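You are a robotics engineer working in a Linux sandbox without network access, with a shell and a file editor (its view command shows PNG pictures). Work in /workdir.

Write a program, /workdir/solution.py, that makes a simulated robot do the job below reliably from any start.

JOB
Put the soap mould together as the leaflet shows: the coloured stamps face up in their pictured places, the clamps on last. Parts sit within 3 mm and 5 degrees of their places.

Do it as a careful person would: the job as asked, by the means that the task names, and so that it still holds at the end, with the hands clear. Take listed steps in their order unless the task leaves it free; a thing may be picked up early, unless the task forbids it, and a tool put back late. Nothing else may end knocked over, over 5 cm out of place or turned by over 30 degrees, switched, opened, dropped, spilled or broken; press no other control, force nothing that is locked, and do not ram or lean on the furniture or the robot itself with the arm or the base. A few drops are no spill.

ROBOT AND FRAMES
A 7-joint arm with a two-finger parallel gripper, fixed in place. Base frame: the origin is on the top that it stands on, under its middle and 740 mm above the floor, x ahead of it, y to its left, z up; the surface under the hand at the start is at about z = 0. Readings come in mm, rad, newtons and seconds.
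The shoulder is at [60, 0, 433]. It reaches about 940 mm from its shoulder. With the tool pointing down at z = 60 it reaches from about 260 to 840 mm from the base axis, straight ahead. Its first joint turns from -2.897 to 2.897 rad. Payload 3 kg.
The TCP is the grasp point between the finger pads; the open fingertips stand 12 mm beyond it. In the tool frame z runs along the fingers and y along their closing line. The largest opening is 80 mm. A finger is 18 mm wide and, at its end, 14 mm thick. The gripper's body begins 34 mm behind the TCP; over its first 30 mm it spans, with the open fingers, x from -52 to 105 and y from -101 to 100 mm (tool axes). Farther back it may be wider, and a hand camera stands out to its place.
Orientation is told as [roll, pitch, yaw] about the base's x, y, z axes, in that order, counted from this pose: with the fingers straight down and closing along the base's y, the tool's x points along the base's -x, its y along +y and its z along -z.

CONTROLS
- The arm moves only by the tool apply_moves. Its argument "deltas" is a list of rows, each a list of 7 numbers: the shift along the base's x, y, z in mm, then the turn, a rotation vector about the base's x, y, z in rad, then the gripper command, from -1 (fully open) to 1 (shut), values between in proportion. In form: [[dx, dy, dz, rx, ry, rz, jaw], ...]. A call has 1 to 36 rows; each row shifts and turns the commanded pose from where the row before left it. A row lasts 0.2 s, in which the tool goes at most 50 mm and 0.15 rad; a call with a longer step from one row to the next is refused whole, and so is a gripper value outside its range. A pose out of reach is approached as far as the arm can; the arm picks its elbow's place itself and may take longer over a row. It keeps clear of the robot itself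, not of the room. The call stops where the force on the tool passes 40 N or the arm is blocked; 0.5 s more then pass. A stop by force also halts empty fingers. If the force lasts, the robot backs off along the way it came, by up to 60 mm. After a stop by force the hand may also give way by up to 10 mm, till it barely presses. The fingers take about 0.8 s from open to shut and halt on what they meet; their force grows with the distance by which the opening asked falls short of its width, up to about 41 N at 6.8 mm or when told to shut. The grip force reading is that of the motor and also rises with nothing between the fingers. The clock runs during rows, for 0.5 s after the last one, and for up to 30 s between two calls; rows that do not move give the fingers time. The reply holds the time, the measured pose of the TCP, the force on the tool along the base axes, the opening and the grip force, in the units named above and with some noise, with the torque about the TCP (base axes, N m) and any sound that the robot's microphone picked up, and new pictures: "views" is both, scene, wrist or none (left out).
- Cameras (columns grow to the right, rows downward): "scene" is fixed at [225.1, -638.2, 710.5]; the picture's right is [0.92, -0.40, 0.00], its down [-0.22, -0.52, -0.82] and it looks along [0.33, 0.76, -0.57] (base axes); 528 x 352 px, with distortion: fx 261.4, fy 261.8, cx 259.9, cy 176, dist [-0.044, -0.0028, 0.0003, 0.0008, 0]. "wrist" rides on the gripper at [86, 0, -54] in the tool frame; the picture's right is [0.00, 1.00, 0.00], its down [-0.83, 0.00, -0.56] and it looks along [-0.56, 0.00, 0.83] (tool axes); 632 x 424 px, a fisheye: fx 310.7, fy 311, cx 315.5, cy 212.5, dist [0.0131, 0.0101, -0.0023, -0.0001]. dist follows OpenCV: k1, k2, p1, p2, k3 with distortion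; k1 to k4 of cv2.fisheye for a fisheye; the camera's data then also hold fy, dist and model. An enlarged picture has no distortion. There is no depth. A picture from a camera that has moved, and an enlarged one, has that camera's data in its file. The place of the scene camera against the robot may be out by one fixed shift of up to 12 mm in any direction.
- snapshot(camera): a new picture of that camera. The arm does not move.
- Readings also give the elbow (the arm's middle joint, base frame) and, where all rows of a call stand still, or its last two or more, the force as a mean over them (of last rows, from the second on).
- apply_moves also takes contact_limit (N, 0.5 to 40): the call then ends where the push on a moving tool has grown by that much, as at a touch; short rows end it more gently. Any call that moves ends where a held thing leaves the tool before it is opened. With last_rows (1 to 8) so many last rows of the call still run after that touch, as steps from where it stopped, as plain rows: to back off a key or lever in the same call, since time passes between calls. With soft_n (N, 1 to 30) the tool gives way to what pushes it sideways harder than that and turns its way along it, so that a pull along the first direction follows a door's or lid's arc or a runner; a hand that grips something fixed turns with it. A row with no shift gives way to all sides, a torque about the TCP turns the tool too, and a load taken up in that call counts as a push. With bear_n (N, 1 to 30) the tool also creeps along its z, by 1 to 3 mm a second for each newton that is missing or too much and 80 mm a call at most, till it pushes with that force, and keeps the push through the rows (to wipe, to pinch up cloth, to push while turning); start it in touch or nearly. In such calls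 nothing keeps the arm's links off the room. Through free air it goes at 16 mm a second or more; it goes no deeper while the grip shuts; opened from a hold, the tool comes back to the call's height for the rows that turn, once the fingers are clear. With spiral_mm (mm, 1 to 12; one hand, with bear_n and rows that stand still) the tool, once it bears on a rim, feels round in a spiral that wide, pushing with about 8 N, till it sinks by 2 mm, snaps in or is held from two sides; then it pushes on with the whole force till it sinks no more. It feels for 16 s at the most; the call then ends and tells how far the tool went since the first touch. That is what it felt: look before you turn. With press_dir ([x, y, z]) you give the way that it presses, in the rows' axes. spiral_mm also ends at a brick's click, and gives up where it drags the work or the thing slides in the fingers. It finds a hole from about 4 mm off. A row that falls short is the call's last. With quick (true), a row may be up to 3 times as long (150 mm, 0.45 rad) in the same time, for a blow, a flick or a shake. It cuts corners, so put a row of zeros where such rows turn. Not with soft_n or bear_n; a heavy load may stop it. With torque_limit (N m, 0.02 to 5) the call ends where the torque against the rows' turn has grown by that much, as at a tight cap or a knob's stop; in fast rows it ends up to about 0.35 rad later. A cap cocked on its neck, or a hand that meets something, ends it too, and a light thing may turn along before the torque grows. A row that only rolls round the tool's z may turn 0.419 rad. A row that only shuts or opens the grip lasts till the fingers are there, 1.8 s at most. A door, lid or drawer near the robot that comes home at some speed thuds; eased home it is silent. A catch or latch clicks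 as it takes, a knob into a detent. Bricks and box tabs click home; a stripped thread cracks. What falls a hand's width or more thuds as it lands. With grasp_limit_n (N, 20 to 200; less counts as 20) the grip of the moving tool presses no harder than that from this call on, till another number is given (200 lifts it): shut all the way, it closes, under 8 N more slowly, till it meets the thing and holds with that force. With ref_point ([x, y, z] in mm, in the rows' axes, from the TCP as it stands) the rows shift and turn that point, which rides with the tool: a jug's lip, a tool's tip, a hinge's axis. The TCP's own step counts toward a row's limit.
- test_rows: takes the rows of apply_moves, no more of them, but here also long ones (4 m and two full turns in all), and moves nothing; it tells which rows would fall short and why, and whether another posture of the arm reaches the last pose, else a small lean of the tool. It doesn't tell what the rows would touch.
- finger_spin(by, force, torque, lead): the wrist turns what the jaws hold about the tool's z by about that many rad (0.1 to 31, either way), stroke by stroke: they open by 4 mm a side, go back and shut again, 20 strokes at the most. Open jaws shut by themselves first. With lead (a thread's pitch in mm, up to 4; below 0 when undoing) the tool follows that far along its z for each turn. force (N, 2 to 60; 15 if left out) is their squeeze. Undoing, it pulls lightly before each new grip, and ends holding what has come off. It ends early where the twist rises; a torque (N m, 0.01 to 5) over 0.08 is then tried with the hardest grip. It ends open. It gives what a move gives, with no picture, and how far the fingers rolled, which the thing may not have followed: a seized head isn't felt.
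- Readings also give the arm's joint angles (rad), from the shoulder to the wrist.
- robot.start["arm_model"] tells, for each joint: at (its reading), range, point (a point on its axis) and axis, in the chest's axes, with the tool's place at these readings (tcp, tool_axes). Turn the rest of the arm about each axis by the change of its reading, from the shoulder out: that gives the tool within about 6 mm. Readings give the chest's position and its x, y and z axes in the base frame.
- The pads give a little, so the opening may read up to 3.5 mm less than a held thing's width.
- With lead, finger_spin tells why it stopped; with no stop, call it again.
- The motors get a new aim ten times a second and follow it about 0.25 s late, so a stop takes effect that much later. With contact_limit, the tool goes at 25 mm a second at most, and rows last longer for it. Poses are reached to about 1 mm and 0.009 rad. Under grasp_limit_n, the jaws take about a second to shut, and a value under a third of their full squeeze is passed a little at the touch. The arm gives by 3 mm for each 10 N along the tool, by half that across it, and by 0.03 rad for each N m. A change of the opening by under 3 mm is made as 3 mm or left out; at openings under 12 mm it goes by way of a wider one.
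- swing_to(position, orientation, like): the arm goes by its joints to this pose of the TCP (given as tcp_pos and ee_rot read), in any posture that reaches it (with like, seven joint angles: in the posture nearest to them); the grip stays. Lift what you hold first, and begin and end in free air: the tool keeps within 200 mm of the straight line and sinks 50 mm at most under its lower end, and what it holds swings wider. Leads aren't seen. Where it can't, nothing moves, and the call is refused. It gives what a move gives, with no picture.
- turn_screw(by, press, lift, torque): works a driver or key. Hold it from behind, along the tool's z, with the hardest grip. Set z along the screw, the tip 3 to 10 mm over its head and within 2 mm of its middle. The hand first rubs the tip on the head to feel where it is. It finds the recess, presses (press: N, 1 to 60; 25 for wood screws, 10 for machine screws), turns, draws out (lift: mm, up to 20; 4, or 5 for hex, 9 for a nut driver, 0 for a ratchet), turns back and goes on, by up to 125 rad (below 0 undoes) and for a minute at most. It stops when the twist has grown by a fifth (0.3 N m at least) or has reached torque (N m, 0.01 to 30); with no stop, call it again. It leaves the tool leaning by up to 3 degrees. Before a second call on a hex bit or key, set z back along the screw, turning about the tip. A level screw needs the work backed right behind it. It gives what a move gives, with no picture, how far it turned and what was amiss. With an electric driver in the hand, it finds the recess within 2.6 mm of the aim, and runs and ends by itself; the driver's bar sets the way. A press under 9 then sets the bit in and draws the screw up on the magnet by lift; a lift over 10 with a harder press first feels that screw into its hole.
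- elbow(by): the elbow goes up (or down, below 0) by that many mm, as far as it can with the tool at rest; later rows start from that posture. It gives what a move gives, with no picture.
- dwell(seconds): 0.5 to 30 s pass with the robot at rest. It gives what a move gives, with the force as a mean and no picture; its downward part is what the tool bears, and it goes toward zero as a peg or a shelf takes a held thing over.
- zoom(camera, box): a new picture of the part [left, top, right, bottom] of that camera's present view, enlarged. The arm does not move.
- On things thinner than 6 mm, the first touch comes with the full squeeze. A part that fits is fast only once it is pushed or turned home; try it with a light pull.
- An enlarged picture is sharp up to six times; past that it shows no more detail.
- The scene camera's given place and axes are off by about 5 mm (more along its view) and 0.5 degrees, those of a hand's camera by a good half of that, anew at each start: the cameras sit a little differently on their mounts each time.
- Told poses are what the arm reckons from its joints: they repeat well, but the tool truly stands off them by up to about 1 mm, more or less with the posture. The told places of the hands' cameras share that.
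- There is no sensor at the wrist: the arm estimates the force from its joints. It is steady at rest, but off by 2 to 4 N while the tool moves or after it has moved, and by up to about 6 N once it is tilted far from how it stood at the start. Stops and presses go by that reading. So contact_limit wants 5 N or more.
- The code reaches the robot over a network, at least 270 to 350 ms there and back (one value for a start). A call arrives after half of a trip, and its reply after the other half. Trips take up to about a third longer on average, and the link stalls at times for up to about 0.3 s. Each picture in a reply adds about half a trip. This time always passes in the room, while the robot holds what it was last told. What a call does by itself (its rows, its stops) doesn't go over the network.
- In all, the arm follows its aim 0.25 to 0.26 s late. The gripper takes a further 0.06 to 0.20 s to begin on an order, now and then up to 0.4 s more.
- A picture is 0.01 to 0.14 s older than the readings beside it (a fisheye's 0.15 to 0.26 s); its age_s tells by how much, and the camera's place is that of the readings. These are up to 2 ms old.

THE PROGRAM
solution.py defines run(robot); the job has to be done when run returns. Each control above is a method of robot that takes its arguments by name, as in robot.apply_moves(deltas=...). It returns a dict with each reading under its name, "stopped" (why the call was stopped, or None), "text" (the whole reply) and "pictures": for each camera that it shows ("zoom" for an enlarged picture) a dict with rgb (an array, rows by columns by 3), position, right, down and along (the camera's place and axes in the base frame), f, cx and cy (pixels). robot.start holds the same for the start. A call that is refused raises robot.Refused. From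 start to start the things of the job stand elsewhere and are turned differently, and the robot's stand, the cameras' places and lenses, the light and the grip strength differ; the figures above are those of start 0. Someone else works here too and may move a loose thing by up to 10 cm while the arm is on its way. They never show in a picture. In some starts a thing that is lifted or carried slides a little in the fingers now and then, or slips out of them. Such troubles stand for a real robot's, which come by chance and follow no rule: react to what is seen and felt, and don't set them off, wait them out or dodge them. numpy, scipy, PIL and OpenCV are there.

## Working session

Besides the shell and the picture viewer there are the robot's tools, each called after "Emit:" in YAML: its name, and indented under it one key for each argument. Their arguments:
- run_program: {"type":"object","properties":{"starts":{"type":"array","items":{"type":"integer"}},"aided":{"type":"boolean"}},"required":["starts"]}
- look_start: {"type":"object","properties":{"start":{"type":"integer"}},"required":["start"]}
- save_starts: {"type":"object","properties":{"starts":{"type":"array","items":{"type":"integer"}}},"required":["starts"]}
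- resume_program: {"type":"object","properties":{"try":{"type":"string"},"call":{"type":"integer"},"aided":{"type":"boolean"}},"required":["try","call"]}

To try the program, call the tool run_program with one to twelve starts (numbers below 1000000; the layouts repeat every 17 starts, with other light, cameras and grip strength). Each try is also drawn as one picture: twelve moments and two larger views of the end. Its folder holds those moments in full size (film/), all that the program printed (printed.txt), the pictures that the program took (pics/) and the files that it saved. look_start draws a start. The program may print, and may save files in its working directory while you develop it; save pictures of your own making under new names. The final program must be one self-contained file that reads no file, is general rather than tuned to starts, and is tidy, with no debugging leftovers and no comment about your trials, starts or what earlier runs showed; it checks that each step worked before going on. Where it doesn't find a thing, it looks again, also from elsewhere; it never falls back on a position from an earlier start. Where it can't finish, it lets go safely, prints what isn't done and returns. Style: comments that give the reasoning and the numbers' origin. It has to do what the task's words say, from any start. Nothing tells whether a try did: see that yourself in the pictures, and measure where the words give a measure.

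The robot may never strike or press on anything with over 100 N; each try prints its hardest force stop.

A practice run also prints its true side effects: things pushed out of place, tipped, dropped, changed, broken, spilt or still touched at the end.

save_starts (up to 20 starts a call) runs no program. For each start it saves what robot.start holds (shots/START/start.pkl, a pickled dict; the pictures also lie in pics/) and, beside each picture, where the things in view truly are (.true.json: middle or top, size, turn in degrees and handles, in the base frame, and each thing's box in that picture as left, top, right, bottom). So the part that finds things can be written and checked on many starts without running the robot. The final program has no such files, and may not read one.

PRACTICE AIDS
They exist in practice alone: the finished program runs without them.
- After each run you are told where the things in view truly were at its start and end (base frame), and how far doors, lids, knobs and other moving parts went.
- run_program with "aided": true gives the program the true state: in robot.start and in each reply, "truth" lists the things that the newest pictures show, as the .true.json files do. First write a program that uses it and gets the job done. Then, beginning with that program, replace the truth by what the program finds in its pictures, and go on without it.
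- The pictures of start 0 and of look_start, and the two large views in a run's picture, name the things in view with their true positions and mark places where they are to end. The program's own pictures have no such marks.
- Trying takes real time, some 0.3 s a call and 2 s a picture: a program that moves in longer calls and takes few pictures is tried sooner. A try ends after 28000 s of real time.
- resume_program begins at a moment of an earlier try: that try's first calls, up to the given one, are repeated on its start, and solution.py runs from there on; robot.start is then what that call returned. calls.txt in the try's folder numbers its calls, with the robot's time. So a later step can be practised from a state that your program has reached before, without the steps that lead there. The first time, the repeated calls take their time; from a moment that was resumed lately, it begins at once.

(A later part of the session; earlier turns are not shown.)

```bash
cd /workdir; cat src/00_head.py src/10_geometry.py src/15_parts.py
```

```text
"""Assembles the soap mould of the leaflet.

Everything is found with the hand camera: box models of the parts are fitted
to the edges in its pictures.  Lengths are in mm, angles in rad, and a pose is
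a 4x4 matrix in the robot's base frame unless its name says otherwise.
"""
import itertools
import math

import cv2
import numpy as np
from scipy.spatial.transform import Rotation

DEG = math.pi / 180


# ---------------------------------------------------------------- geometry

def pose(position=(0, 0, 0), rotation=None):
    result = np.eye(4)
    result[:3, 3] = position
    if rotation is not None:
        result[:3, :3] = rotation
    return result


def turn(axis, angle):
    """Rotation about the x (0), y (1) or z (2) axis."""
    i, j = (axis + 1) % 3, (axis + 2) % 3
    result = np.eye(3)
    result[i, i] = result[j, j] = math.cos(angle)
    result[j, i] = math.sin(angle)
    result[i, j] = -result[j, i]
    return result


def from_rotvec(vector):
    return cv2.Rodrigues(np.asarray(vector, float))[0]


def to_rotvec(rotation):
    return Rotation.from_matrix(rotation).as_rotvec()


def inverse(frame):
    return pose(-frame[:3, :3].T @ frame[:3, 3], frame[:3, :3].T)


def apply(frame, points):
    return np.asarray(points, float) @ frame[:3, :3].T + frame[:3, 3]


def shifted(frame, offset):
    return pose(frame[:3, 3] + offset, frame[:3, :3])


def nudged(frame, twist):
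    """The frame after a shift and a turn given in its own axes."""
    return frame @ pose(twist[:3], from_rotvec(twist[3:]))


def twist_between(start, end):
    step = inverse(start) @ end
    return np.r_[step[:3, 3], to_rotvec(step[:3, :3])]


def yaw_of(frame):
    return math.atan2(frame[1, 0], frame[0, 0])


def wrap(angle):
    return (angle + math.pi) % (2 * math.pi) - math.pi


def unit(vectors):
    return vectors / (np.linalg.norm(vectors, axis=-1, keepdims=True) + 1e-12)


class Boxes:
    """A set of oriented boxes: centres, axes (as columns) and half sizes."""

    def __init__(self, centre=(), axes=(), half=()):
        self.centre = np.asarray(centre, float).reshape(-1, 3)
        self.axes = np.asarray(axes, float).reshape(-1, 3, 3)
        self.half = np.asarray(half, float).reshape(-1, 3)

    @staticmethod
    def spanning(*ranges):
        """Upright boxes, each given as (x0, x1, y0, y1, z0, z1)."""
        ranges = np.array(ranges, float).reshape(-1, 3, 2)
        return Boxes(ranges.mean(2), [np.eye(3)] * len(ranges),
                     abs(ranges[..., 1] - ranges[..., 0]) / 2)

    def __add__(self, other):
        return Boxes(np.r_[self.centre, other.centre], np.r_[self.axes, other.axes],
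                     np.r_[self.half, other.half])

    def __len__(self):
        return len(self.centre)

    def __getitem__(self, chosen):
        return Boxes(self.centre[chosen], self.axes[chosen], self.half[chosen])

    def at(self, frame):
        return Boxes(apply(frame, self.centre), frame[:3, :3] @ self.axes, self.half)

    def grown(self, margin):
        return Boxes(self.centre, self.axes, self.half + margin)

    def hide(self, eye, points, slack=1.0):
        """Which of the points lie behind a box, as seen from the eye."""
        hidden = np.zeros(len(points), bool)
        rays = points - eye
        reach = np.linalg.norm(rays, axis=1)
        rays = rays / reach[:, None]
        for centre, axes, half in zip(self.centre, self.axes, self.half):
            to_box = centre - eye
            near = np.flatnonzero((to_box @ to_box - (rays @ to_box) ** 2 < half @ half) & ~hidden)
            if len(near):
                rate = 1 / (rays[near] @ axes + 1e-12)
                middle, spread = (to_box @ axes) * rate, half * abs(rate)
                enter, leave = (middle - spread).max(1), (middle + spread).min(1)
                hidden[near] = (enter < leave) & (leave > 0) & (enter < reach[near] - slack)
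        return hidden

    def gap(self, other, far=60.0):
        """Least distance to the other boxes, by separating axes; below 0 where they overlap."""
        offset = other.centre[None] - self.centre[:, None]
        ours = np.linalg.norm(self.half, axis=1)[:, None]
        outside = abs(np.einsum('ijk,jkl->ijl', offset, other.axes)) - other.half
        i, j = np.nonzero(np.linalg.norm(np.maximum(outside, 0), axis=2) < ours + far)
        if not len(i):
            return far
        a, b = self.axes[i].transpose(0, 2, 1), other.axes[j].transpose(0, 2, 1)
        crossed = np.cross(a[:, :, None], b[:, None]).reshape(-1, 9, 3)
        length = np.linalg.norm(crossed, axis=2, keepdims=True)
        crossed = np.where(length > 1e-3, crossed / np.maximum(length, 1e-3), a[:, :1])
        trial = np.concatenate([a, b, crossed], 1)
        apart = (abs(trial @ offset[i, j][..., None]) - abs(trial @ self.axes[i]) @ self.half[i][..., None]
                 - abs(trial @ other.axes[j]) @ other.half[j][..., None])
        return min(far, apart.max(1).min())


class Shape:
    """A block with rectangular cuts, centred on its own frame.

    It is divided into cells along all cutting planes; the edges, the solid
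    boxes and a scatter of surface points all follow from those cells.
    """

    def __init__(self, size, cuts=(), rounding=0.0, marks=()):
        self.size = np.array(size, float)
        self.rounding = rounding
        self.hull = Boxes([0, 0, 0], np.eye(3), self.size / 2)
        cuts = np.array(cuts, float).reshape(-1, 3, 2)
        planes = [np.unique(np.clip(np.r_[cuts[:, k].ravel(), -999, 999], -half, half).round(3))
                  for k, half in enumerate(self.size / 2)]
        middles = np.stack(np.meshgrid(*[(p[1:] + p[:-1]) / 2 for p in planes], indexing='ij'), -1)
        solid = np.ones(middles.shape[:3], bool)
        for cut in cuts:
            solid &= ~((middles > cut[:, 0]) & (middles < cut[:, 1])).all(-1)
        self._find_edges(planes, solid, marks)
        self._merge_cells(planes, solid)
        self._scatter_points(cuts)

    def _find_edges(self, planes, solid, marks):
        """An edge runs wherever one or three of the four cells round a grid line are solid."""
        padded, edges = np.pad(solid, 1), []
        for k in range(3):
            u, v = (k + 1) % 3, (k + 2) % 3
            cells = padded.transpose(u, v, k)
            for i, j in np.ndindex(len(planes[u]), len(planes[v])):
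                rounds = [tuple(cells[i:i + 2, j:j + 2, n + 1].ravel()) for n in range(len(planes[k]) - 1)]
                first = 0
                for four, run in itertools.groupby(rounds):
                    last = first + len(list(run))
                    if sum(four) in (1, 3):
                        convex = sum(four) == 1
                        odd = four.index(convex)
                        edge = np.zeros((5, 3))
                        edge[:2, u], edge[:2, v] = planes[u][i], planes[v][j]
                        edge[:2, k] = planes[k][[first, last]]
                        edge[4] = 1 if convex else -1
                        edge[2, u], edge[3, v] = edge[4, 0] * (1 - 2 * np.array(divmod(odd, 2)))
                        edges.append(edge)
                    first = last
        # Marks are printed lines on the top face.
        edges += [[a, b, (0, 0, 1), (0, 0, 1), (0, 0, 0)] for a, b in marks]
        edges = np.array(edges, float)
        self.edge_ends, self.edge_faces, self.edge_sense = edges[:, :2], edges[:, 2:4], edges[:, 4, 0]

    def _merge_cells(self, planes, solid):
        left, ranges = solid.copy(), []
        while left.any():
            low = np.argwhere(left)[0]
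            high = low + 1
            for k in range(3):
                while high[k] < solid.shape[k]:
                    wider = high + np.eye(3, dtype=int)[k]
                    if not solid[tuple(map(slice, low, wider))].all():
                        break
                    high = wider
            left[tuple(map(slice, low, high))] = False
            ranges.append([planes[k][[low[k], high[k]]] for k in range(3)])
        self.boxes = Boxes.spanning(*ranges)

    def _scatter_points(self, cuts):
        points, normals = [], []
        pitch = max(4.0, math.sqrt(np.prod(np.sort(self.size)[1:]) / 150))
        for k, sign in itertools.product(range(3), (-1, 1)):
            counts = np.maximum(1, (self.size / pitch).round().astype(int))
            lines = [((np.arange(n) + .5) / n - .5) * s for n, s in zip(counts, self.size)]
            lines[k] = [sign * self.size[k] / 2]
            face = np.array(list(itertools.product(*lines)))
            for cut in cuts:
                face = face[~((face > cut[:, 0] - 1) & (face < cut[:, 1] + 1)).all(1)]
            points.append(face)
            normals.append(np.tile(sign * np.eye(3)[k], (len(face), 1)))
        self.points, self.normals = np.concatenate(points), np.concatenate(normals)


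# ---------------------------------------------------------------- the parts
# Sizes were measured in enlarged pictures.  A part's x runs along its length,
# and its z is up when it sits in the mould.

THROUGH = (-999, 999)
PLAY = 0.4                 # every groove is this much wider than its part, on each side
MOULD_Y = 3.5              # the mould's middle lies behind the base's, away from the label
COLUMN, ROW = 56.0, 38.0   # pockets stand at x = 0 and +-COLUMN, y = +-ROW
SIDE_Y, END_X, CLAMP_X = 80.0, 88.0, 109.0
POCKET_DEPTH, GROOVE_DEPTH = 3.0, 8.0
SIDE_NOTCH, CLAMP_NOTCH = 10.0, 12.0


def slot(middle, width):
    return middle - width / 2 - PLAY, middle + width / 2 + PLAY


def rectangle(x0, x1, y0, y1, z):
    corners = [(x0, y0, z), (x1, y0, z), (x1, y1, z), (x0, y1, z)]
    return list(zip(corners, corners[1:] + corners[:1]))


def rest_shape(kind, length):
    return Shape((100, length, 20), [THROUGH + slot(y, w) + (SLOT_FLOOR - 10, 99) for y, w in SLOTS[kind]], 0.8)


# The rests' slots run along x: (y, thickness of the part that fits).
SLOTS = {'long rest': ((-96, 12), (-48, 12), (0, 4), (48, 12), (96, 12)),
         'short rest': ((-63, 4), (-21, 4), (21, 12), (63, 12))}
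SLOT_FLOOR = 6.0
LABEL = (-50, 50, -104.5, -91.5)
SHAPES = {
    'base': Shape((280, 217, 24),
                  [slot(x, 36.4) + slot(MOULD_Y + y, 56.4) + (12 - POCKET_DEPTH, 99)
                   for x in (-COLUMN, 0, COLUMN) for y in (-ROW, ROW)]
                  + [slot(0, 254) + slot(MOULD_Y + y, 12) + (12 - GROOVE_DEPTH, 99) for y in (-SIDE_Y, SIDE_Y)],
                  0.0, rectangle(*LABEL, 12)),
    'stamp': Shape((56, 36, 11), (), 0.5),      # +x points to the top of its motif
    # The grooves of sides and ends are in the +y face, which looks into the mould.
    'side': Shape((254, 12, 54),
                  [slot(s * END_X, 12) + (1 - PLAY, 99) + THROUGH for s in (-1, 1)]
                  + [slot(s * COLUMN / 2, 4) + (2 - PLAY, 99) + THROUGH for s in (-1, 1)]
                  + [slot(s * CLAMP_X, 12) + THROUGH + (27 - SIDE_NOTCH, 99) for s in (-1, 1)], 0.8),
    'end': Shape((158, 12, 46), [slot(0, 4) + (2 - PLAY, 99) + THROUGH], 0.8),
    'long divider': Shape((172, 4, 46), [slot(s * COLUMN / 2, 4) + THROUGH + (-PLAY, 99) for s in (-1, 1)], 0.8),
    'short divider': Shape((156, 4, 46), [slot(0, 4) + THROUGH + (-99, PLAY)], 0.8),
    'clamp': Shape((208, 12, 28), [slot(s * SIDE_Y, 12) + THROUGH + (-99, CLAMP_NOTCH - 14) for s in (-1, 1)], 0.8),
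    'long rest': rest_shape('long rest', 228),
    'short rest': rest_shape('short rest', 162),
    'leaflet': Shape((420, 1, 303)),
}
# The leaflet's sheet against the middle of its foot line: it leans back by 31 degrees.
LEAFLET_LEAN = pose((0, 78, 135), turn(0, -31 * DEG))
MATERIAL_OF = {'base': 'wood', 'side': 'wood', 'end': 'wood', 'clamp': 'dark', 'long divider': 'white',
               'short divider': 'white', 'long rest': 'rest', 'short rest': 'rest', 'leaflet': 'white'}


class Thing:
    """Something in the room whose pose is known or supposed."""

    def __init__(self, kind, frame, colour=None):
        self.kind, self.pose, self.colour = kind, frame, colour
        self.shape = SHAPES[kind]
        self.material = colour or MATERIAL_OF[kind]

    @property
    def name(self):
        return f'{self.colour} {self.kind}' if self.colour else self.kind

    @property
    def boxes(self):
        return self.shape.boxes.at(self.pose)

    @property
    def hull(self):
        return self.shape.hull.at(self.pose)


def boxes_of(things):
    return sum((thing.boxes for thing in things), Boxes())


# ---------------------------------------------------------------- the hand
# Outline in the tool frame (z along the fingers), from the data sheet and
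# from enlarged scene pictures of the hand.

CAMERA_BOX = Boxes([93, 0, -66], turn(1, -34.2 * DEG), [14.5, 15, 14.5])
HAND_BODY = (Boxes.spanning((-21, 21, -101, 101, -48, -34), (-32, 32, -104, 104, -128, -48),
                            (-55, -29, -19, 19, -86, -46), (-46, 46, -94, 46, -200, -113))
             + Boxes([56, 0, -83], turn(1, -23 * DEG), [28, 8, 7]))


def finger_boxes(opening):
    """Pads (18 x 15 mm) and the outward cranks above them."""
    y = opening / 2
    return Boxes.spanning(*[(-x, x, s * (y + y0), s * (y + y1), z0, z1) for s in (-1, 1)
                            for x, y0, y1, z0, z1 in ((9, 0, 15, -7, 12), (9.5, 6, 21, -16, -7),
                                                      (10.5, 10, 27, -34, -16))])


STAND = Boxes.spanning((-200, 146, -130, 215, 64, 100),          # the plate that carries the robot
                       (-195, -135, 142, 202, 100, 1000))        # its pole
# The robot's foot, as two squares that make an octagon 92 mm round the first joint.
FOOT = Boxes([[60, 0, 270]] * 4, [turn(2, k * 45 * DEG) for k in range(4)], [[90, 37, 170]] * 4)
```

```bash
cd /workdir; cat src/20_vision.py src/25_search.py
```

```text
# ---------------------------------------------------------------- pictures

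class Camera:
    """How a camera truly sits against its told place, in its own axes."""

    def __init__(self):
        self.offset = np.eye(4)
        self.table = None                        # the table's colour as this camera sees it


class View:
    """One picture, with the means to project into it."""

    def __init__(self, picture, camera, screen=None):
        self.camera, self.lens, self.rgb = camera, picture, picture['rgb']
        self.screen = screen or Boxes()          # parts of the robot that stand in the picture
        left, _, right = np.linalg.svd(np.array([picture[k] for k in ('right', 'down', 'along')], float).T)
        self.told = pose(picture['position'], left @ right)
        self.error = np.eye(4)                   # what the arm's reckoning is off by, for this picture
        # Logarithms make an edge in shade as strong as one in the light.
        self.log = np.log(cv2.GaussianBlur(self.rgb.astype(np.float32), (0, 0), 0.7) + 20)
        self.likeness = {}

    @property
    def frame(self):
        return self.told @ self.error @ self.camera.offset

    @property
    def eye(self):
        return self.frame[:3, 3]

    def project(self, points):
        """Pixel positions; points outside the lens's field get positions outside the picture."""
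        local = apply(inverse(self.frame), points)
        x, y, z = local[..., 0], local[..., 1], local[..., 2]
        model, k = self.lens.get('model'), self.lens.get('dist')
        side = np.hypot(x, y) + 1e-9
        if model == 'fisheye':
            angle = np.arctan2(side, z)
            square = np.minimum(angle, 1.3) ** 2
            scale = angle * (1 + square * (k[0] + square * (k[1] + square * (k[2] + square * k[3])))) / side
            scale = np.where(angle < 1.1, scale, 10 / side)     # the picture's corners are black
            x, y = x * scale, y * scale
        else:
            z = np.maximum(z, side / 3)
            x, y = x / z, y / z
            if model == 'radial':
                square = np.minimum(x * x + y * y, 2.5)
                scale = 1 + square * (k[0] + square * (k[1] + square * k[4]))
                x, y = (x * scale + 2 * k[2] * x * y + k[3] * (square + 2 * x * x),
                        y * scale + 2 * k[3] * x * y + k[2] * (square + 2 * y * y))
        # A plain picture's cx and cy count from its corner, an enlarged one's from its first pixel's middle.
        return np.stack([self.lens['f'] * x + self.lens['cx'],
                         self.lens.get('fy', self.lens['f']) * y + self.lens['cy']], -1) - (.5 if model else 0)

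    def holds(self, pixels, margin=2):
        height, width = self.rgb.shape[:2]
        return ((pixels > margin) & (pixels < np.array([width, height]) - 1 - margin)).all(-1)

    def shows(self, points, blockers):
        seen = self.holds(self.project(points))
        seen[seen] = ~(blockers + self.screen).hide(self.eye, points[seen])
        return seen


def sample(image, pixels):
    """Bilinear values of an image at an array of pixel positions."""
    flat = pixels.reshape(-1, 2).astype(np.float32)
    count = len(flat)
    rows = np.zeros((count // 1024 + 1, 1024, 2), np.float32)      # remap takes no very long rows
    rows.reshape(-1, 2)[:count] = flat
    values = cv2.remap(image, rows, None, cv2.INTER_LINEAR, borderMode=cv2.BORDER_REPLICATE)
    return values.reshape((-1,) + image.shape[2:])[:count].reshape(pixels.shape[:-1] + image.shape[2:])


# ---------------------------------------------------------------- fitting models to edges

EDGE_STEP = 0.5        # px between the samples of a profile across an edge
EDGE_FLOOR = 0.012     # log contrast per px that grain and wood figure reach by themselves


class EdgeProbe:
    """Contrast profiles across the edges that one view should show of one thing."""

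    def __init__(self, thing, view, blockers, reach, spacing=9):
        self.thing, self.view = thing, view
        self.count = 0
        points, along, edge = self._choose_points(blockers, spacing)
        if not len(points):
            return
        self.count, self.points, self.edge = len(points), points, edge
        world = apply(thing.pose, points)
        self.pixels = view.project(world)
        slopes = np.stack([view.project(world + .1 * axis) - self.pixels for axis in np.eye(3)], -1) / .1
        tangent = unit((slopes @ (along @ thing.pose[:3, :3].T)[..., None])[..., 0])
        self.normal = tangent[:, ::-1] * [1, -1]
        self.slope = (self.normal[:, None] @ slopes)[:, 0]           # px across the edge per mm
        self.scale = np.linalg.norm(self.slope, axis=1)
        span = math.ceil(min(60, max(3, reach * np.median(self.scale) + 1.5)) / EDGE_STEP)
        self.offsets = np.arange(-span, span + 1) * EDGE_STEP
        across = np.arange(-span - 2, span + 3) * EDGE_STEP
        grid = (self.pixels[:, None, None] + across[:, None, None] * self.normal[:, None, None]
                + np.linspace(-.4, .4, 5)[:, None] * spacing * tangent[:, None, None])
        profile = sample(view.log, grid).mean(2)
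        change = (profile[:, 4:] - profile[:, :-4]) / (4 * EDGE_STEP)
        # Wood on wood often differs in hue alone, so hue counts double.
        grey = change.mean(2, keepdims=True)
        self.contrast = np.sqrt(grey[..., 0] ** 2 + 4 * ((change - grey) ** 2).mean(2))
        # The points of one edge share their errors, so a long edge counts as a few only.
        self.share = 1 / np.sqrt(np.maximum(1, np.bincount(edge)[edge] / 3))

    def _choose_points(self, blockers, spacing):
        shape, frame, view = self.thing.shape, self.thing.pose, self.view
        eye = apply(inverse(frame), view.eye)
        start, end = shape.edge_ends[:, 0], shape.edge_ends[:, 1]
        length = np.linalg.norm(end - start, axis=1)
        direction = (end - start) / length[:, None]
        nearest = start + direction * np.clip(((eye - start) * direction).sum(1), 0, length)[:, None]
        step = np.maximum(np.linalg.norm(nearest - eye, axis=1), 40) * spacing / view.lens['f']
        counts = np.maximum(1, ((length - 2 * shape.rounding) / step).astype(int))
        edge = np.repeat(np.arange(len(counts)), counts)
        part = (np.arange(len(edge)) - (np.cumsum(counts) - counts)[edge] + .5) / counts[edge]
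        points = start[edge] + (end - start)[edge] * part[:, None]
        along, faces, sense = direction[edge], shape.edge_faces[edge], shape.edge_sense[edge]
        to_eye = unit(eye - points)
        facing = (faces @ to_eye[..., None])[..., 0]
        sideways = np.linalg.norm(np.cross(to_eye, along), axis=1)
        pixel_length = length[edge] * sideways * view.lens['f'] / np.linalg.norm(eye - points, axis=1)
        keep = (np.where(sense > 0, facing.max(1) > .05, facing.min(1) > .15)
                & (sideways > .25) & (pixel_length > .8 * spacing))
        # A rounded edge shows where the sight line grazes it, or else along its crown.
        crown = unit(faces.sum(1))
        graze = unit(np.cross(to_eye, along))
        graze *= np.sign((graze * crown).sum(1))[:, None]
        outward = np.where((facing.min(1) < .05)[:, None], graze, crown)
        clear = points + .4 * crown
        points = points + shape.rounding * (sense > 0)[:, None] * (outward - faces.sum(1))
        keep[keep] = view.holds(view.project(apply(frame, points[keep])), 5)
        keep[keep] = view.shows(apply(frame, clear[keep]), blockers + self.thing.boxes)
        return points[keep], along[keep], edge[keep]

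    def jacobian(self, frame, world):
        """Pixels across each edge per twist of a frame that carries the points."""
        slope = self.slope @ frame[:3, :3]
        return np.c_[slope, np.cross(apply(inverse(frame), world), slope)]

    def peaks(self, count=4):
        """Offsets and strengths (0 to 1) of the clearest steps in each profile."""
        before, middle, after = self.contrast[:, :-2], self.contrast[:, 1:-1], self.contrast[:, 2:]
        height = np.where((middle >= before) & (middle > after) & (middle > EDGE_FLOOR), middle, 0)
        best = np.argsort(-height, axis=1)[:, :count]
        fraction = (before - after) / (2 * np.minimum(before - 2 * middle + after, -1e-9))
        offset = self.offsets[1:-1][best] + EDGE_STEP * np.take_along_axis(fraction, best, 1).clip(-1, 1)
        height = np.take_along_axis(height, best, 1)
        # Sharpening rings a strong edge with weak ones; they count for little.
        return offset, height / (height + 2 * EDGE_FLOOR) * np.sqrt(height / (height[:, :1] + 1e-9))


class Unknown:
    """A pose that a fit may change, and how far (one sigma for each twist axis) it may be off."""

    def __init__(self, owner, field, sigma):
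        self.owner, self.field, self.sigma = owner, field, np.maximum(sigma, 1e-6)
        self.prior = self.value

    @property
    def value(self):
        return getattr(self.owner, self.field)

    def move(self, twist):
        setattr(self.owner, self.field, nudged(self.value, twist))


def fit(things, views, unknowns, others=(), reaches=(4, 1.5, .8)):
    """Moves the unknowns till the things' edges lie on those in the views.

    reaches: how far (mm) to search for the edges, round by round.  Returns the last probes.
    """
    index = {id(unknown.owner): 6 * n for n, unknown in enumerate(unknowns)}
    stiffness = np.concatenate([unknown.sigma for unknown in unknowns]) ** -2.0
    probes = []
    for reach in reaches:
        probes = []
        for thing in things:
            blockers = boxes_of(t for t in (*things, *others) if t is not thing)
            probes += [EdgeProbe(thing, view, blockers, reach) for view in views]
        probes = [probe for probe in probes if probe.count]
        if not probes:
            break
        rows = []
        for probe in probes:
            world, view = apply(probe.thing.pose, probe.points), probe.view
            block = np.zeros((probe.count, len(stiffness)))
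            for owner, frame, sign in ((probe.thing, probe.thing.pose, 1), (view.camera, view.frame, -1),
                                       (view, view.told @ view.error, -1)):
                if id(owner) in index:
                    block[:, index[id(owner)]:index[id(owner)] + 6] = sign * probe.jacobian(frame, world)
            rows.append(block)
        jacobian = np.concatenate(rows)
        offset, strength = (np.concatenate(part) for part in zip(*(probe.peaks() for probe in probes)))
        scale = np.concatenate([probe.scale for probe in probes])
        share = np.concatenate([probe.share for probe in probes])
        noise = np.hypot(.35, .12 * scale)             # px: the picture's and the model's own error
        drift = np.concatenate([twist_between(unknown.prior, unknown.value) for unknown in unknowns])
        twist = np.zeros(len(stiffness))
        # The gate narrows step by step, so that each point settles on the step that agrees with the rest.
        for gate in np.geomspace(reach / 2, reach / 12, 10):
            width = np.hypot(gate * scale, noise)[:, None]
            miss = offset - (jacobian @ twist)[:, None]
            belief = strength * np.exp(-.5 * (miss / width) ** 2)
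            best = belief.argmax(1)[:, None]
            weight = np.take_along_axis(belief, best, 1)[:, 0] * share / noise ** 2
            target = np.take_along_axis(offset, best, 1)[:, 0]
            twist = np.linalg.solve(jacobian.T @ (weight[:, None] * jacobian) + np.diag(stiffness),
                                    jacobian.T @ (weight * target) - stiffness * drift)
        for n, unknown in enumerate(unknowns):
            unknown.move(twist[6 * n:6 * n + 6])
        miss = offset - (jacobian @ twist)[:, None]
        agreed = (strength * (abs(miss) < 2.5 * noise[:, None])).max(1)
        best = (strength * np.exp(-.5 * (miss / (2 * noise[:, None])) ** 2)).argmax(1)[:, None]
        bounds = np.cumsum([probe.count for probe in probes])[:-1]
        for probe, part, left in zip(probes, np.split(agreed, bounds),
                                     np.split(np.take_along_axis(miss, best, 1)[:, 0], bounds)):
            probe.agreed, probe.miss = part, left
    return probes


# ---------------------------------------------------------------- finding things

# A colour is (log red - log green, log green - log blue, log green).  Counted from the table's
# colour it hardly depends on the light or the camera.  For each material: middle and spread.
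MATERIALS = {
    'table': ((0, 0, -.1), (.02, .035, .35)),
    'wood': ((.15, .02, -.4), (.03, .045, .3)),
    'rest': ((.08, -.03, -.7), (.025, .04, .25)),
    'dark': ((.07, -.1, -.9), (.03, .05, .25)),
    'white': ((-.1, -.26, -.05), (.04, .07, .35)),
    'pink': ((.3, -.46, -.25), (.1, .08, .35)),
    'orange': ((.35, .23, -.3), (.06, .11, .35)),
    'yellow': ((0, .48, .1), (.04, .16, .35)),
    'green': ((-.48, -.02, 0), (.12, .08, .35)),
    'purple': ((.07, -.74, -.5), (.06, .12, .35)),
    'blue': ((-.45, -.64, -.3), (.12, .1, .35)),
}
CELL = 2.0             # mm: the grid of the maps, about a pixel as seen from the survey's height


def colours_of(log):
    return np.stack([log[..., 0] - log[..., 1], log[..., 1] - log[..., 2], log[..., 1]], -1)


def table_colour(views):
    """The commonest warm colour in the pictures; floor, walls and paper are greyer than that."""
    colours = np.concatenate([colours_of(view.log[::4, ::4]).reshape(-1, 3) for view in views])
    colours = colours[colours[:, 1] > .23]
    counts, reds, greens = np.histogram2d(colours[:, 0], colours[:, 1], 60, [(-.15, .45), (.2, .8)])
    i, j = np.unravel_index(cv2.GaussianBlur(counts, (0, 0), 1.5).argmax(), counts.shape)
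    near = np.hypot(colours[:, 0] - reds[i] - .005, colours[:, 1] - greens[j] - .005) < .04
    return np.median(colours[near], 0)


def likeness(view, material):
    """For each pixel, how well the material explains it against the material that does so best."""
    if not view.likeness:
        colours = colours_of(view.log) - view.camera.table
        misfit = {name: (((colours - np.float32(middle)) / np.float32(spread)) ** 2).sum(-1)
                  for name, (middle, spread) in MATERIALS.items()}
        least = np.minimum(np.min(list(misfit.values()), 0), 12)     # beyond 3.5 sigma it is none of them
        view.likeness = {name: np.exp(.5 * (least - value)) for name, value in misfit.items()}
    return view.likeness[material]


class Area:
    """A level grid over a rectangle of the room."""

    def __init__(self, low, high):
        self.low = np.array(low, float)
        self.xy = np.stack(np.meshgrid(*[np.arange(a, b, CELL) for a, b in zip(low, high)], indexing='ij'), -1)

    def belief(self, views, material, height, blockers=Boxes()):
        """How much of the material the views see over each cell at this height; NaN where none looks."""
        shape = self.xy.shape[:2]
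        # Projecting every eighth cell is enough: the rest follows by interpolation.
        coarse = [math.ceil(n / 8) + 2 for n in shape]
        axes = [low + (np.arange(n) * 8 - 4.5) * CELL for low, n in zip(self.low, coarse)]
        points = np.stack(np.meshgrid(*axes, [height], indexing='ij'), -1)[:, :, 0]

        def fine(values):
            return cv2.resize(np.float32(values), None, fx=8, fy=8)[8:8 + shape[0], 8:8 + shape[1]]

        total, weights = np.zeros(shape, np.float32), np.zeros(shape, np.float32)
        for view in views:
            seen = view.shows(points.reshape(-1, 3), blockers + STAND + FOOT).reshape(coarse)
            if seen.any():
                sharpness = view.lens['f'] / np.linalg.norm(points - view.eye, axis=-1)
                weight = (fine(seen) > .7) * fine(sharpness ** 3)
                total += weight * cv2.remap(likeness(view, material), fine(view.project(points)), None, cv2.INTER_LINEAR)
                weights += weight
        return np.divide(total, weights, out=np.full(shape, np.nan, np.float32), where=weights > 0)

    def mask(self, corners):
        """1 within the convex outline of the corners."""
        result = np.zeros(self.xy.shape[:2], np.uint8)
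        return cv2.fillConvexPoly(result, cv2.convexHull(np.int32((corners[:, 1::-1] - self.low[::-1]) / CELL)), 1)

    def rectangles(self, belief, length, width, count):
        """The likeliest rectangles of the material with none of it round them, as (x, y, yaw, score)."""
        known = np.nan_to_num(belief, nan=.3)
        stride = int(np.clip(width / CELL / 3, 1, 8))
        places = self.low + np.argwhere(cv2.blur(known, (stride, stride))[::stride, ::stride] > .4) * stride * CELL
        if not len(places):
            return []

        def scores(centres, yaw, slack):
            """Belief just inside the outline less that just outside; slack is how far off the outline may be."""
            along, across = np.linspace(-.5, .5, 12), np.linspace(-.5, .5, 2 + int(min(width // 20, 6)))
            long, wide = length - 2 * slack, max(width - 2 * slack, 0)
            groups = (([(u * long, v * wide) for u in along for v in across], .8),
                      ([(s * long / 2, v * wide) for s in (-1, 1) for v in across], .2),
                      ([(u * long, s * (width / 2 + slack + 2)) for u in along for s in (-1, 1)], -.4),
                      ([(s * (length / 2 + slack + 2), v * wide) for s in (-1, 1) for v in across], -.3))
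            points = np.concatenate([group for group, _ in groups]) @ turn(2, yaw)[:2, :2].T
            weights = np.concatenate([np.full(len(group), share / len(group)) for group, share in groups])
            return sample(known, ((centres[:, None] + points - self.low) / CELL)[..., ::-1]) @ weights

        places, yaw_step = places[::len(places) // 4000 + 1], min(6 * DEG, max(width, 8) / length * .8)
        yaws = np.arange(0, math.pi, yaw_step)
        table = np.array([scores(places, yaw, 2 + stride * CELL / 2) for yaw in yaws])
        best, found = table.max(0), []
        while len(found) < count and best.max() > .25:
            place, yaw = places[best.argmax()], yaws[table[:, best.argmax()].argmax()]
            offset = abs((places - place) @ turn(2, yaw)[:2, :2])
            best[(offset[:, 0] < length * .4) & (offset[:, 1] < max(width * .6, 12))] = 0
            for scale in (1, .5, .25):
                step = scale * max(stride * CELL / 2, 3)
                near = place + step * np.array(list(itertools.product(range(-2, 3), repeat=2)))
                turned = yaw + scale * yaw_step * np.linspace(-1, 1, 5)
                local = np.array([scores(near, angle, 2 + step / 2) for angle in turned])
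                i, j = np.unravel_index(local.argmax(), local.shape)
                place, yaw = near[j], turned[i]
            found.append((*place, yaw, local.max()))
        return found


def best_views(thing, views, others, count):
    """The views that show most of the thing most sharply."""
    corners = apply(thing.pose, thing.shape.points[::5] * 1.02)
    blockers = boxes_of(other for other in others if other.kind == 'leaflet') + STAND + FOOT
    worth = [view.shows(corners, blockers).mean() * view.lens['f'] / np.linalg.norm(view.eye - thing.pose[:3, 3])
             for view in views]
    return [views[n] for n in np.argsort(worth)[::-1][:count] if worth[n] > .3 * max(worth)]


def evidence(thing, views, others, probes):
    """Shares (0 to 1) of the thing's visible edges that were found, and of its faces that have its colour."""
    probes = [probe for probe in probes if probe.thing is thing]
    if sum(probe.count for probe in probes) < 8:
        return 0.0, 0.0
    agreed = np.concatenate([probe.agreed for probe in probes])
    edges = np.average(agreed, weights=np.concatenate([probe.share for probe in probes]))
    points = apply(thing.pose, thing.shape.points)
    normals = thing.shape.normals @ thing.pose[:3, :3].T
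    blockers = boxes_of(other for other in others if other is not thing) + STAND + FOOT
    values, weights = [0.0], [1e-6]
    for view in views:
        facing = (unit(view.eye - points) * normals).sum(1)
        seen = facing > .15
        seen[seen] = view.shows(points[seen], blockers)
        values += list(sample(likeness(view, thing.material), view.project(points[seen])))
        weights += list(facing[seen])
    return edges, np.average(values, weights=weights)


def level_unknown(thing, shift, spin, lift=.5, tilt=.003):
    """Lets a thing slide and turn on what it stands on, and hardly rise or tilt."""
    up = abs(thing.pose[2, :3]) > .7
    return Unknown(thing, 'pose', np.r_[np.where(up, lift, shift), np.where(up, spin, tilt)])
```

```bash
cd /workdir; cat src/27_room.py src/30_arm.py
```

```text
# ---------------------------------------------------------------- the room

STAMP_COLOURS = ('pink', 'orange', 'yellow', 'green', 'purple', 'blue')
WANTED = ([('stamp', colour) for colour in STAMP_COLOURS] + [('long divider', None)]
          + [(kind, None) for kind in ('side', 'short divider', 'end', 'clamp') for _ in range(2)])
HALF_TURNS = [np.eye(3)] + [turn(axis, math.pi) for axis in range(3)]
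FOUND = .2             # the least product of the two shares of evidence for a thing to count as seen


def height_of(thing):
    return abs(thing.pose[2, :3]) @ thing.shape.size


def weigh(thing, views, others, reaches, unknown):
    """Fits a supposed thing to the views and returns how well it is borne out."""
    edges, colour = evidence(thing, views, others, fit([thing], views, [unknown], others, reaches))
    return edges * colour


def best_way_round(thing, views, others, rotations, reaches=(2, 1.2)):
    """Tries the thing turned about its middle in these ways and keeps the one that fits best."""
    trials = [Thing(thing.kind, thing.pose @ pose(rotation=rotation), thing.colour) for rotation in rotations]
    scores = [weigh(trial, views, others, reaches, level_unknown(trial, 3, .02, 1, .01)) for trial in trials]
    thing.pose = trials[np.argmax(scores)].pose
    return max(scores)


class Room:
    """What is known of the table and the things on it."""

    def __init__(self):
        self.things = []
        self.outline = None
        self.walls = Boxes()

    def all(self, kind):
        return [thing for thing in self.things if thing.kind == kind]

    def without(self, *things):
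        return [thing for thing in self.things if thing not in things]

    @property
    def missing(self):
        left = list(WANTED)
        for thing in self.things:
            if (thing.kind, thing.colour) in left:
                left.remove((thing.kind, thing.colour))
        return left

    def inside(self, point):
        """How far a point lies within the table's edge."""
        return cv2.pointPolygonTest(self.outline, (float(point[0]), float(point[1])), True)

    def find_table(self, views):
        area = Area(SHOULDER[:2] - 1100, SHOULDER[:2] + 1100)
        top = np.uint8(np.nan_to_num(area.belief(views, 'table', 0)) > .4)
        count, labels = cv2.connectedComponents(cv2.morphologyEx(top, cv2.MORPH_OPEN, np.ones((7, 7))))
        near = np.linalg.norm(area.xy - SHOULDER[:2], axis=-1) < 450
        ours = 1 + np.bincount(labels[near], minlength=count + 1)[1:].argmax()
        self.outline = cv2.approxPolyDP(cv2.convexHull(np.float32(area.xy[labels == ours])), 8, True)
        # Any edge that is too far off for the robot to stand at may have a wall just behind it.
        corners = self.outline[:, 0].astype(float)
        self.walls = Boxes()
        for a, b in zip(corners, np.roll(corners, -1, 0)):
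            frame = pose([*(a + b) / 2, 0], turn(2, math.atan2(*(b - a)[::-1])))
            if apply(inverse(frame), SHOULDER)[1] > 450:
                reach = np.linalg.norm(b - a) / 2
                self.walls += Boxes.spanning((-reach, reach, -200, -15, -100, 1500)).at(frame)

    def area(self):
        corners = self.outline[:, 0]
        return Area(np.maximum(corners.min(0) - 20, SHOULDER[:2] - 1050), np.minimum(corners.max(0) + 20, SHOULDER[:2] + 1050))

    def find_leaflet(self, views):
        """Its foot is the near edge of the one large white patch on the table."""
        area = self.area()
        on_table = cv2.erode(area.mask(self.outline[:, 0]), np.ones((21, 21))) > 0
        white = np.where(on_table, area.belief(views, 'white', 10), np.nan)
        white = cv2.morphologyEx(np.nan_to_num(white, nan=.35), cv2.MORPH_CLOSE, np.ones((25, 25)))
        best = FOUND
        for x, y, yaw, _ in area.rectangles(white, 425, 40, 5):
            if math.cos(yaw + math.pi / 2 - polar((x, y))[1]) < 0:
                yaw += math.pi
            leaflet = Thing('leaflet', pose((x, y, 0), turn(2, yaw)) @ pose((0, -20, 0)) @ LEAFLET_LEAN)
            score = weigh(leaflet, best_views(leaflet, views, [], 4), [], (20, 10, 5),
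                          Unknown(leaflet, 'pose', [15, 15, 8, .01, .03, .05]))
            if score > best:
                best, self.things = score, self.without(*self.all('leaflet')) + [leaflet]

    def find_base(self, views):
        area, others = self.area(), self.without(*self.all('base'))
        belief = area.belief(views, 'wood', 22, boxes_of(self.all('leaflet')))
        # Closing fills the dark grooves and the label.
        belief = cv2.morphologyEx(np.nan_to_num(belief, nan=.6), cv2.MORPH_CLOSE, np.ones((11, 11)))
        best, found = FOUND, None
        for (x, y, yaw, _), half in itertools.product(area.rectangles(belief, 280, 217, 2), (0, math.pi)):
            base = Thing('base', pose((x, y, 12), turn(2, yaw + half)))
            score = weigh(base, best_views(base, views, others, 4), others, (8, 4, 2), level_unknown(base, 6, .03))
            if score > best:
                best, found = score, base
        if found:
            self.things = others + [found]
        return found

    def find_rests(self, views):
        """A rest is largely hidden by what stands in it, so those parts suggest where it is, too."""
        area = self.area()
        belief = area.belief(views, 'rest', 20, boxes_of(self.all('leaflet')))
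        for kind, slots in SLOTS.items():
            if self.all(kind):
                continue
            frames = [pose((x, y, 10), turn(2, yaw + quarter * math.pi / 2))
                      for x, y, yaw, _ in area.rectangles(belief, SHAPES[kind].size[1], 100, 2) for quarter in (1, 3)]
            for part in self.all(kind.replace('rest', 'divider')):
                frames += [pose((*part.pose[:2, 3], 10), turn(2, yaw_of(part.pose) + half * math.pi)) @ pose((0, -y, 0))
                           for y, thickness in slots if thickness == 4 for half in (0, 1)]
            trials = []
            for frame in frames:
                rest = Thing(kind, frame)
                score = weigh(rest, best_views(rest, views, self.things, 3), self.things, (10, 4, 2),
                              level_unknown(rest, 10, .04))
                if rest.boxes.gap(boxes_of(self.things)) > -5:
                    trials.append((score, rest))
            score, rest = max(trials, key=lambda trial: trial[0], default=(0, None))
            if score > FOUND / 2:
                self.things.append(rest)

    def find_parts(self, views, area, floors, ways):
        """Looks for the missing parts on floors of these heights, with these of their axes pointing up."""
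        trials, missing = [], self.missing
        for (kind, colour), floor, up in itertools.product(dict.fromkeys(missing), floors, ways):
            rotation = (turn(1, -math.pi / 2), turn(0, math.pi / 2), np.eye(3))[up]
            extent = abs(rotation) @ SHAPES[kind].size
            belief = self._footprints(views, area, colour or MATERIAL_OF[kind], floor, extent[2])
            for x, y, yaw, outline in area.rectangles(belief, max(extent[:2]), min(extent[:2]),
                                                      missing.count((kind, colour)) + 2):
                yaw += math.pi / 2 * (extent[1] > extent[0])
                part = Thing(kind, pose((x, y, floor + extent[2] / 2), turn(2, yaw) @ rotation), colour)
                if self.inside((x, y)) > -10:
                    score = weigh(part, best_views(part, views, self.things, 3), self.things, (6, 3, 1.5),
                                  level_unknown(part, 4, .03, 4, .02))
                    part.score=(score,outline)
                    trials.append((score * outline, score, part))
        for _, score, part in sorted(trials, key=lambda trial: -trial[0]):
            if score > FOUND and (part.kind, part.colour) in self.missing and part.hull.gap(boxes_of(self.things)) > -4:
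                self.things.append(part)
            else: REJECTED.append(part)

    def _footprints(self, views, area, material, floor, height):
        """Belief that a column of the material stands on each cell, where no known thing does."""
        blockers = boxes_of(self.all('leaflet'))
        belief = area.belief(views, material, floor + height - 2, blockers)
        if height > 20:
            # Seen aslant, a face looks like more top; but only the true top has the material below it, too.
            belief *= .5 + .5 * np.nan_to_num(area.belief(views, material, floor + height * .35, blockers), nan=1)
        for thing in self.things:
            corners = apply(thing.pose, np.array(list(itertools.product((-.5, .5), repeat=3))) * (thing.shape.size + 4))
            if corners[:, 2].max() > floor + height or (thing.kind == 'base' and floor < 12):
                belief[area.mask(corners) > 0] = 0
        return belief
REJECTED=[]


# ---------------------------------------------------------------- the arm

TOOL_DOWN = np.diag([-1.0, 1.0, -1.0])     # the tool's axes at roll = pitch = yaw = 0
FULL_OPENING = 80.0
SHOULDER = np.array([60.0, 0.0, 433.0])
JOINT_MARGIN = 0.04                        # rad kept from every joint's stop


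def tool_pose(position, yaw, pitch=0.0, roll=0.0):
    """At pitch 0 the camera looks along the yaw and 56 degrees down; more pitch steepens its view."""
    return pose(position, turn(2, yaw) @ turn(1, pitch) @ turn(0, roll) @ TOOL_DOWN)


def between(start, end, step=40.0, turn_step=.14):
    """Evenly spaced poses on the straight way, the start left out."""
    shift = end[:3, 3] - start[:3, 3]
    spin = to_rotvec(end[:3, :3] @ start[:3, :3].T)
    count = max(1, math.ceil(np.linalg.norm(shift) / step), math.ceil(np.linalg.norm(spin) / turn_step))
    return [pose(start[:3, 3] + shift * part, from_rotvec(spin * part) @ start[:3, :3])
            for part in np.arange(1, count + 1) / count]


def polar(position):
    """Distance and bearing from the first joint's axis."""
    x, y = position[0] - SHOULDER[0], position[1] - SHOULDER[1]
    return math.hypot(x, y), math.atan2(y, x)


def from_polar(radius, bearing, height):
    return np.array([SHOULDER[0] + radius * math.cos(bearing), SHOULDER[1] + radius * math.sin(bearing), height])


class Kinematics:
    """The arm's model, to choose postures and to tell what is within reach."""

    def __init__(self, start):
        model = start['arm_model']
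        chest = pose(start['chest position'], np.array(start['chest axes']).T)
        self.at, self.range = np.array(model['at']), np.array(model['range'])
        self.points = apply(chest, model['point'])
        self.axes = unit(np.array(model['axis']) @ chest[:3, :3].T)
        left, _, right = np.linalg.svd(np.array(model['tool_axes']).T)
        self.tool = chest @ pose(model['tcp'], left @ right)

    def forward(self, joints):
        """The tool's pose, and a point on each joint's axis with that axis."""
        frame, points, axes = np.eye(4), [], []
        for point, axis, angle in zip(self.points, self.axes, joints - self.at):
            points.append(frame[:3, :3] @ point + frame[:3, 3])
            axes.append(frame[:3, :3] @ axis)
            rotation = from_rotvec(axis * angle)
            frame = frame @ pose(point - rotation @ point, rotation)
        return frame @ self.tool, np.array(points), np.array(axes)

    def solve(self, tool, guess=None):
        """Joint angles for the pose with the elbow up, or None if it is out of reach."""
        if guess is None:
            bearing = polar(apply(tool, [0, 0, -200]))[1]
            heading = tool[:3, 1]
            twist = wrap(math.atan2(-heading[0], heading[1]) - bearing - 45 * DEG) + 45 * DEG
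            guess = [bearing, .4, 0, 2.0, 0, .8, -twist]
        joints = np.array(guess, float)
        low, high = self.range.T + [[JOINT_MARGIN], [-JOINT_MARGIN]]
        for _ in range(40):
            now, points, axes = self.forward(joints)
            # 200 mm is the tool's length: it makes turns comparable with shifts.
            miss = np.r_[tool[:3, 3] - now[:3, 3], 200 * to_rotvec(tool[:3, :3] @ now[:3, :3].T)]
            if np.linalg.norm(miss) < .5:
                return joints
            slope = np.c_[np.cross(axes, now[:3, 3] - points), 200 * axes].T
            # The third and fifth joints take the arm out of its upright plane: they are used sparingly.
            ease = np.array([1, 1, .1, 1, .3, 1, 1])
            for _ in range(2):
                step = ease * (slope.T @ np.linalg.solve((slope * ease) @ slope.T + 30 * np.eye(6), miss))
                ease[((joints <= low) & (step < 0)) | ((joints >= high) & (step > 0))] = 0
            moved = np.clip(joints + step * min(1, .5 / abs(step).max()), low, high)
            if abs(moved - joints).max() < 2e-4:
                break
            joints = moved
        return None


class Arm:
    """Moves the tool through absolute poses and keeps the latest readings."""

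    def __init__(self, robot):
        self.robot = robot
        self.model = Kinematics(robot.start)
        self.opening = FULL_OPENING          # as asked; the reading is self.width
        self._note(robot.start)
        self.aim = self.tool

    def _note(self, reply):
        self.reply = reply
        self.tool = pose(reply['tcp_pos'], Rotation.from_euler('xyz', reply['ee_rot']).as_matrix() @ TOOL_DOWN)
        self.width = reply['width']
        self.force = np.array(reply.get('mean force', reply['ft_force']))
        self.joints = np.array(reply['joint angles'])

    def _rows(self, poses, start):
        jaw = 1 - 2 * self.opening / FULL_OPENING
        return [[*map(float, b[:3, 3] - a[:3, 3]), *map(float, to_rotvec(b[:3, :3] @ a[:3, :3].T)), float(jaw)]
                for a, b in zip([start] + poses, poses)]

    def follow(self, poses, **options):
        """Goes through the poses, one a row.  Returns why it was stopped, or None."""
        for first in range(0, len(poses), 36):
            chunk = poses[first:first + 36]
            self._note(self.robot.apply_moves(deltas=self._rows(chunk, self.aim), **options))
            self.aim = chunk[-1]
            why = self.reply['stopped'] or ('out of reach' in self.reply['text'] and 'out of reach')
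            if why:
                self.aim = self.tool
                return why
        return None

    def move(self, target, step=40.0, rest=0, **options):
        return self.follow(between(self.aim, target, step) + [target] * rest, **options)

    def swing(self, target, joints):
        angles = Rotation.from_matrix(target[:3, :3] @ TOOL_DOWN).as_euler('xyz')
        self._note(self.robot.swing_to(position=target[:3, 3].tolist(), orientation=angles.tolist(),
                                       like=joints.tolist()))
        self.aim = self.tool if self.reply['stopped'] else target
        return self.reply['stopped']

    def set_opening(self, opening, **options):
        self.opening = float(np.clip(opening, 0, FULL_OPENING))
        return self.follow([self.aim] * 3, **options)
```

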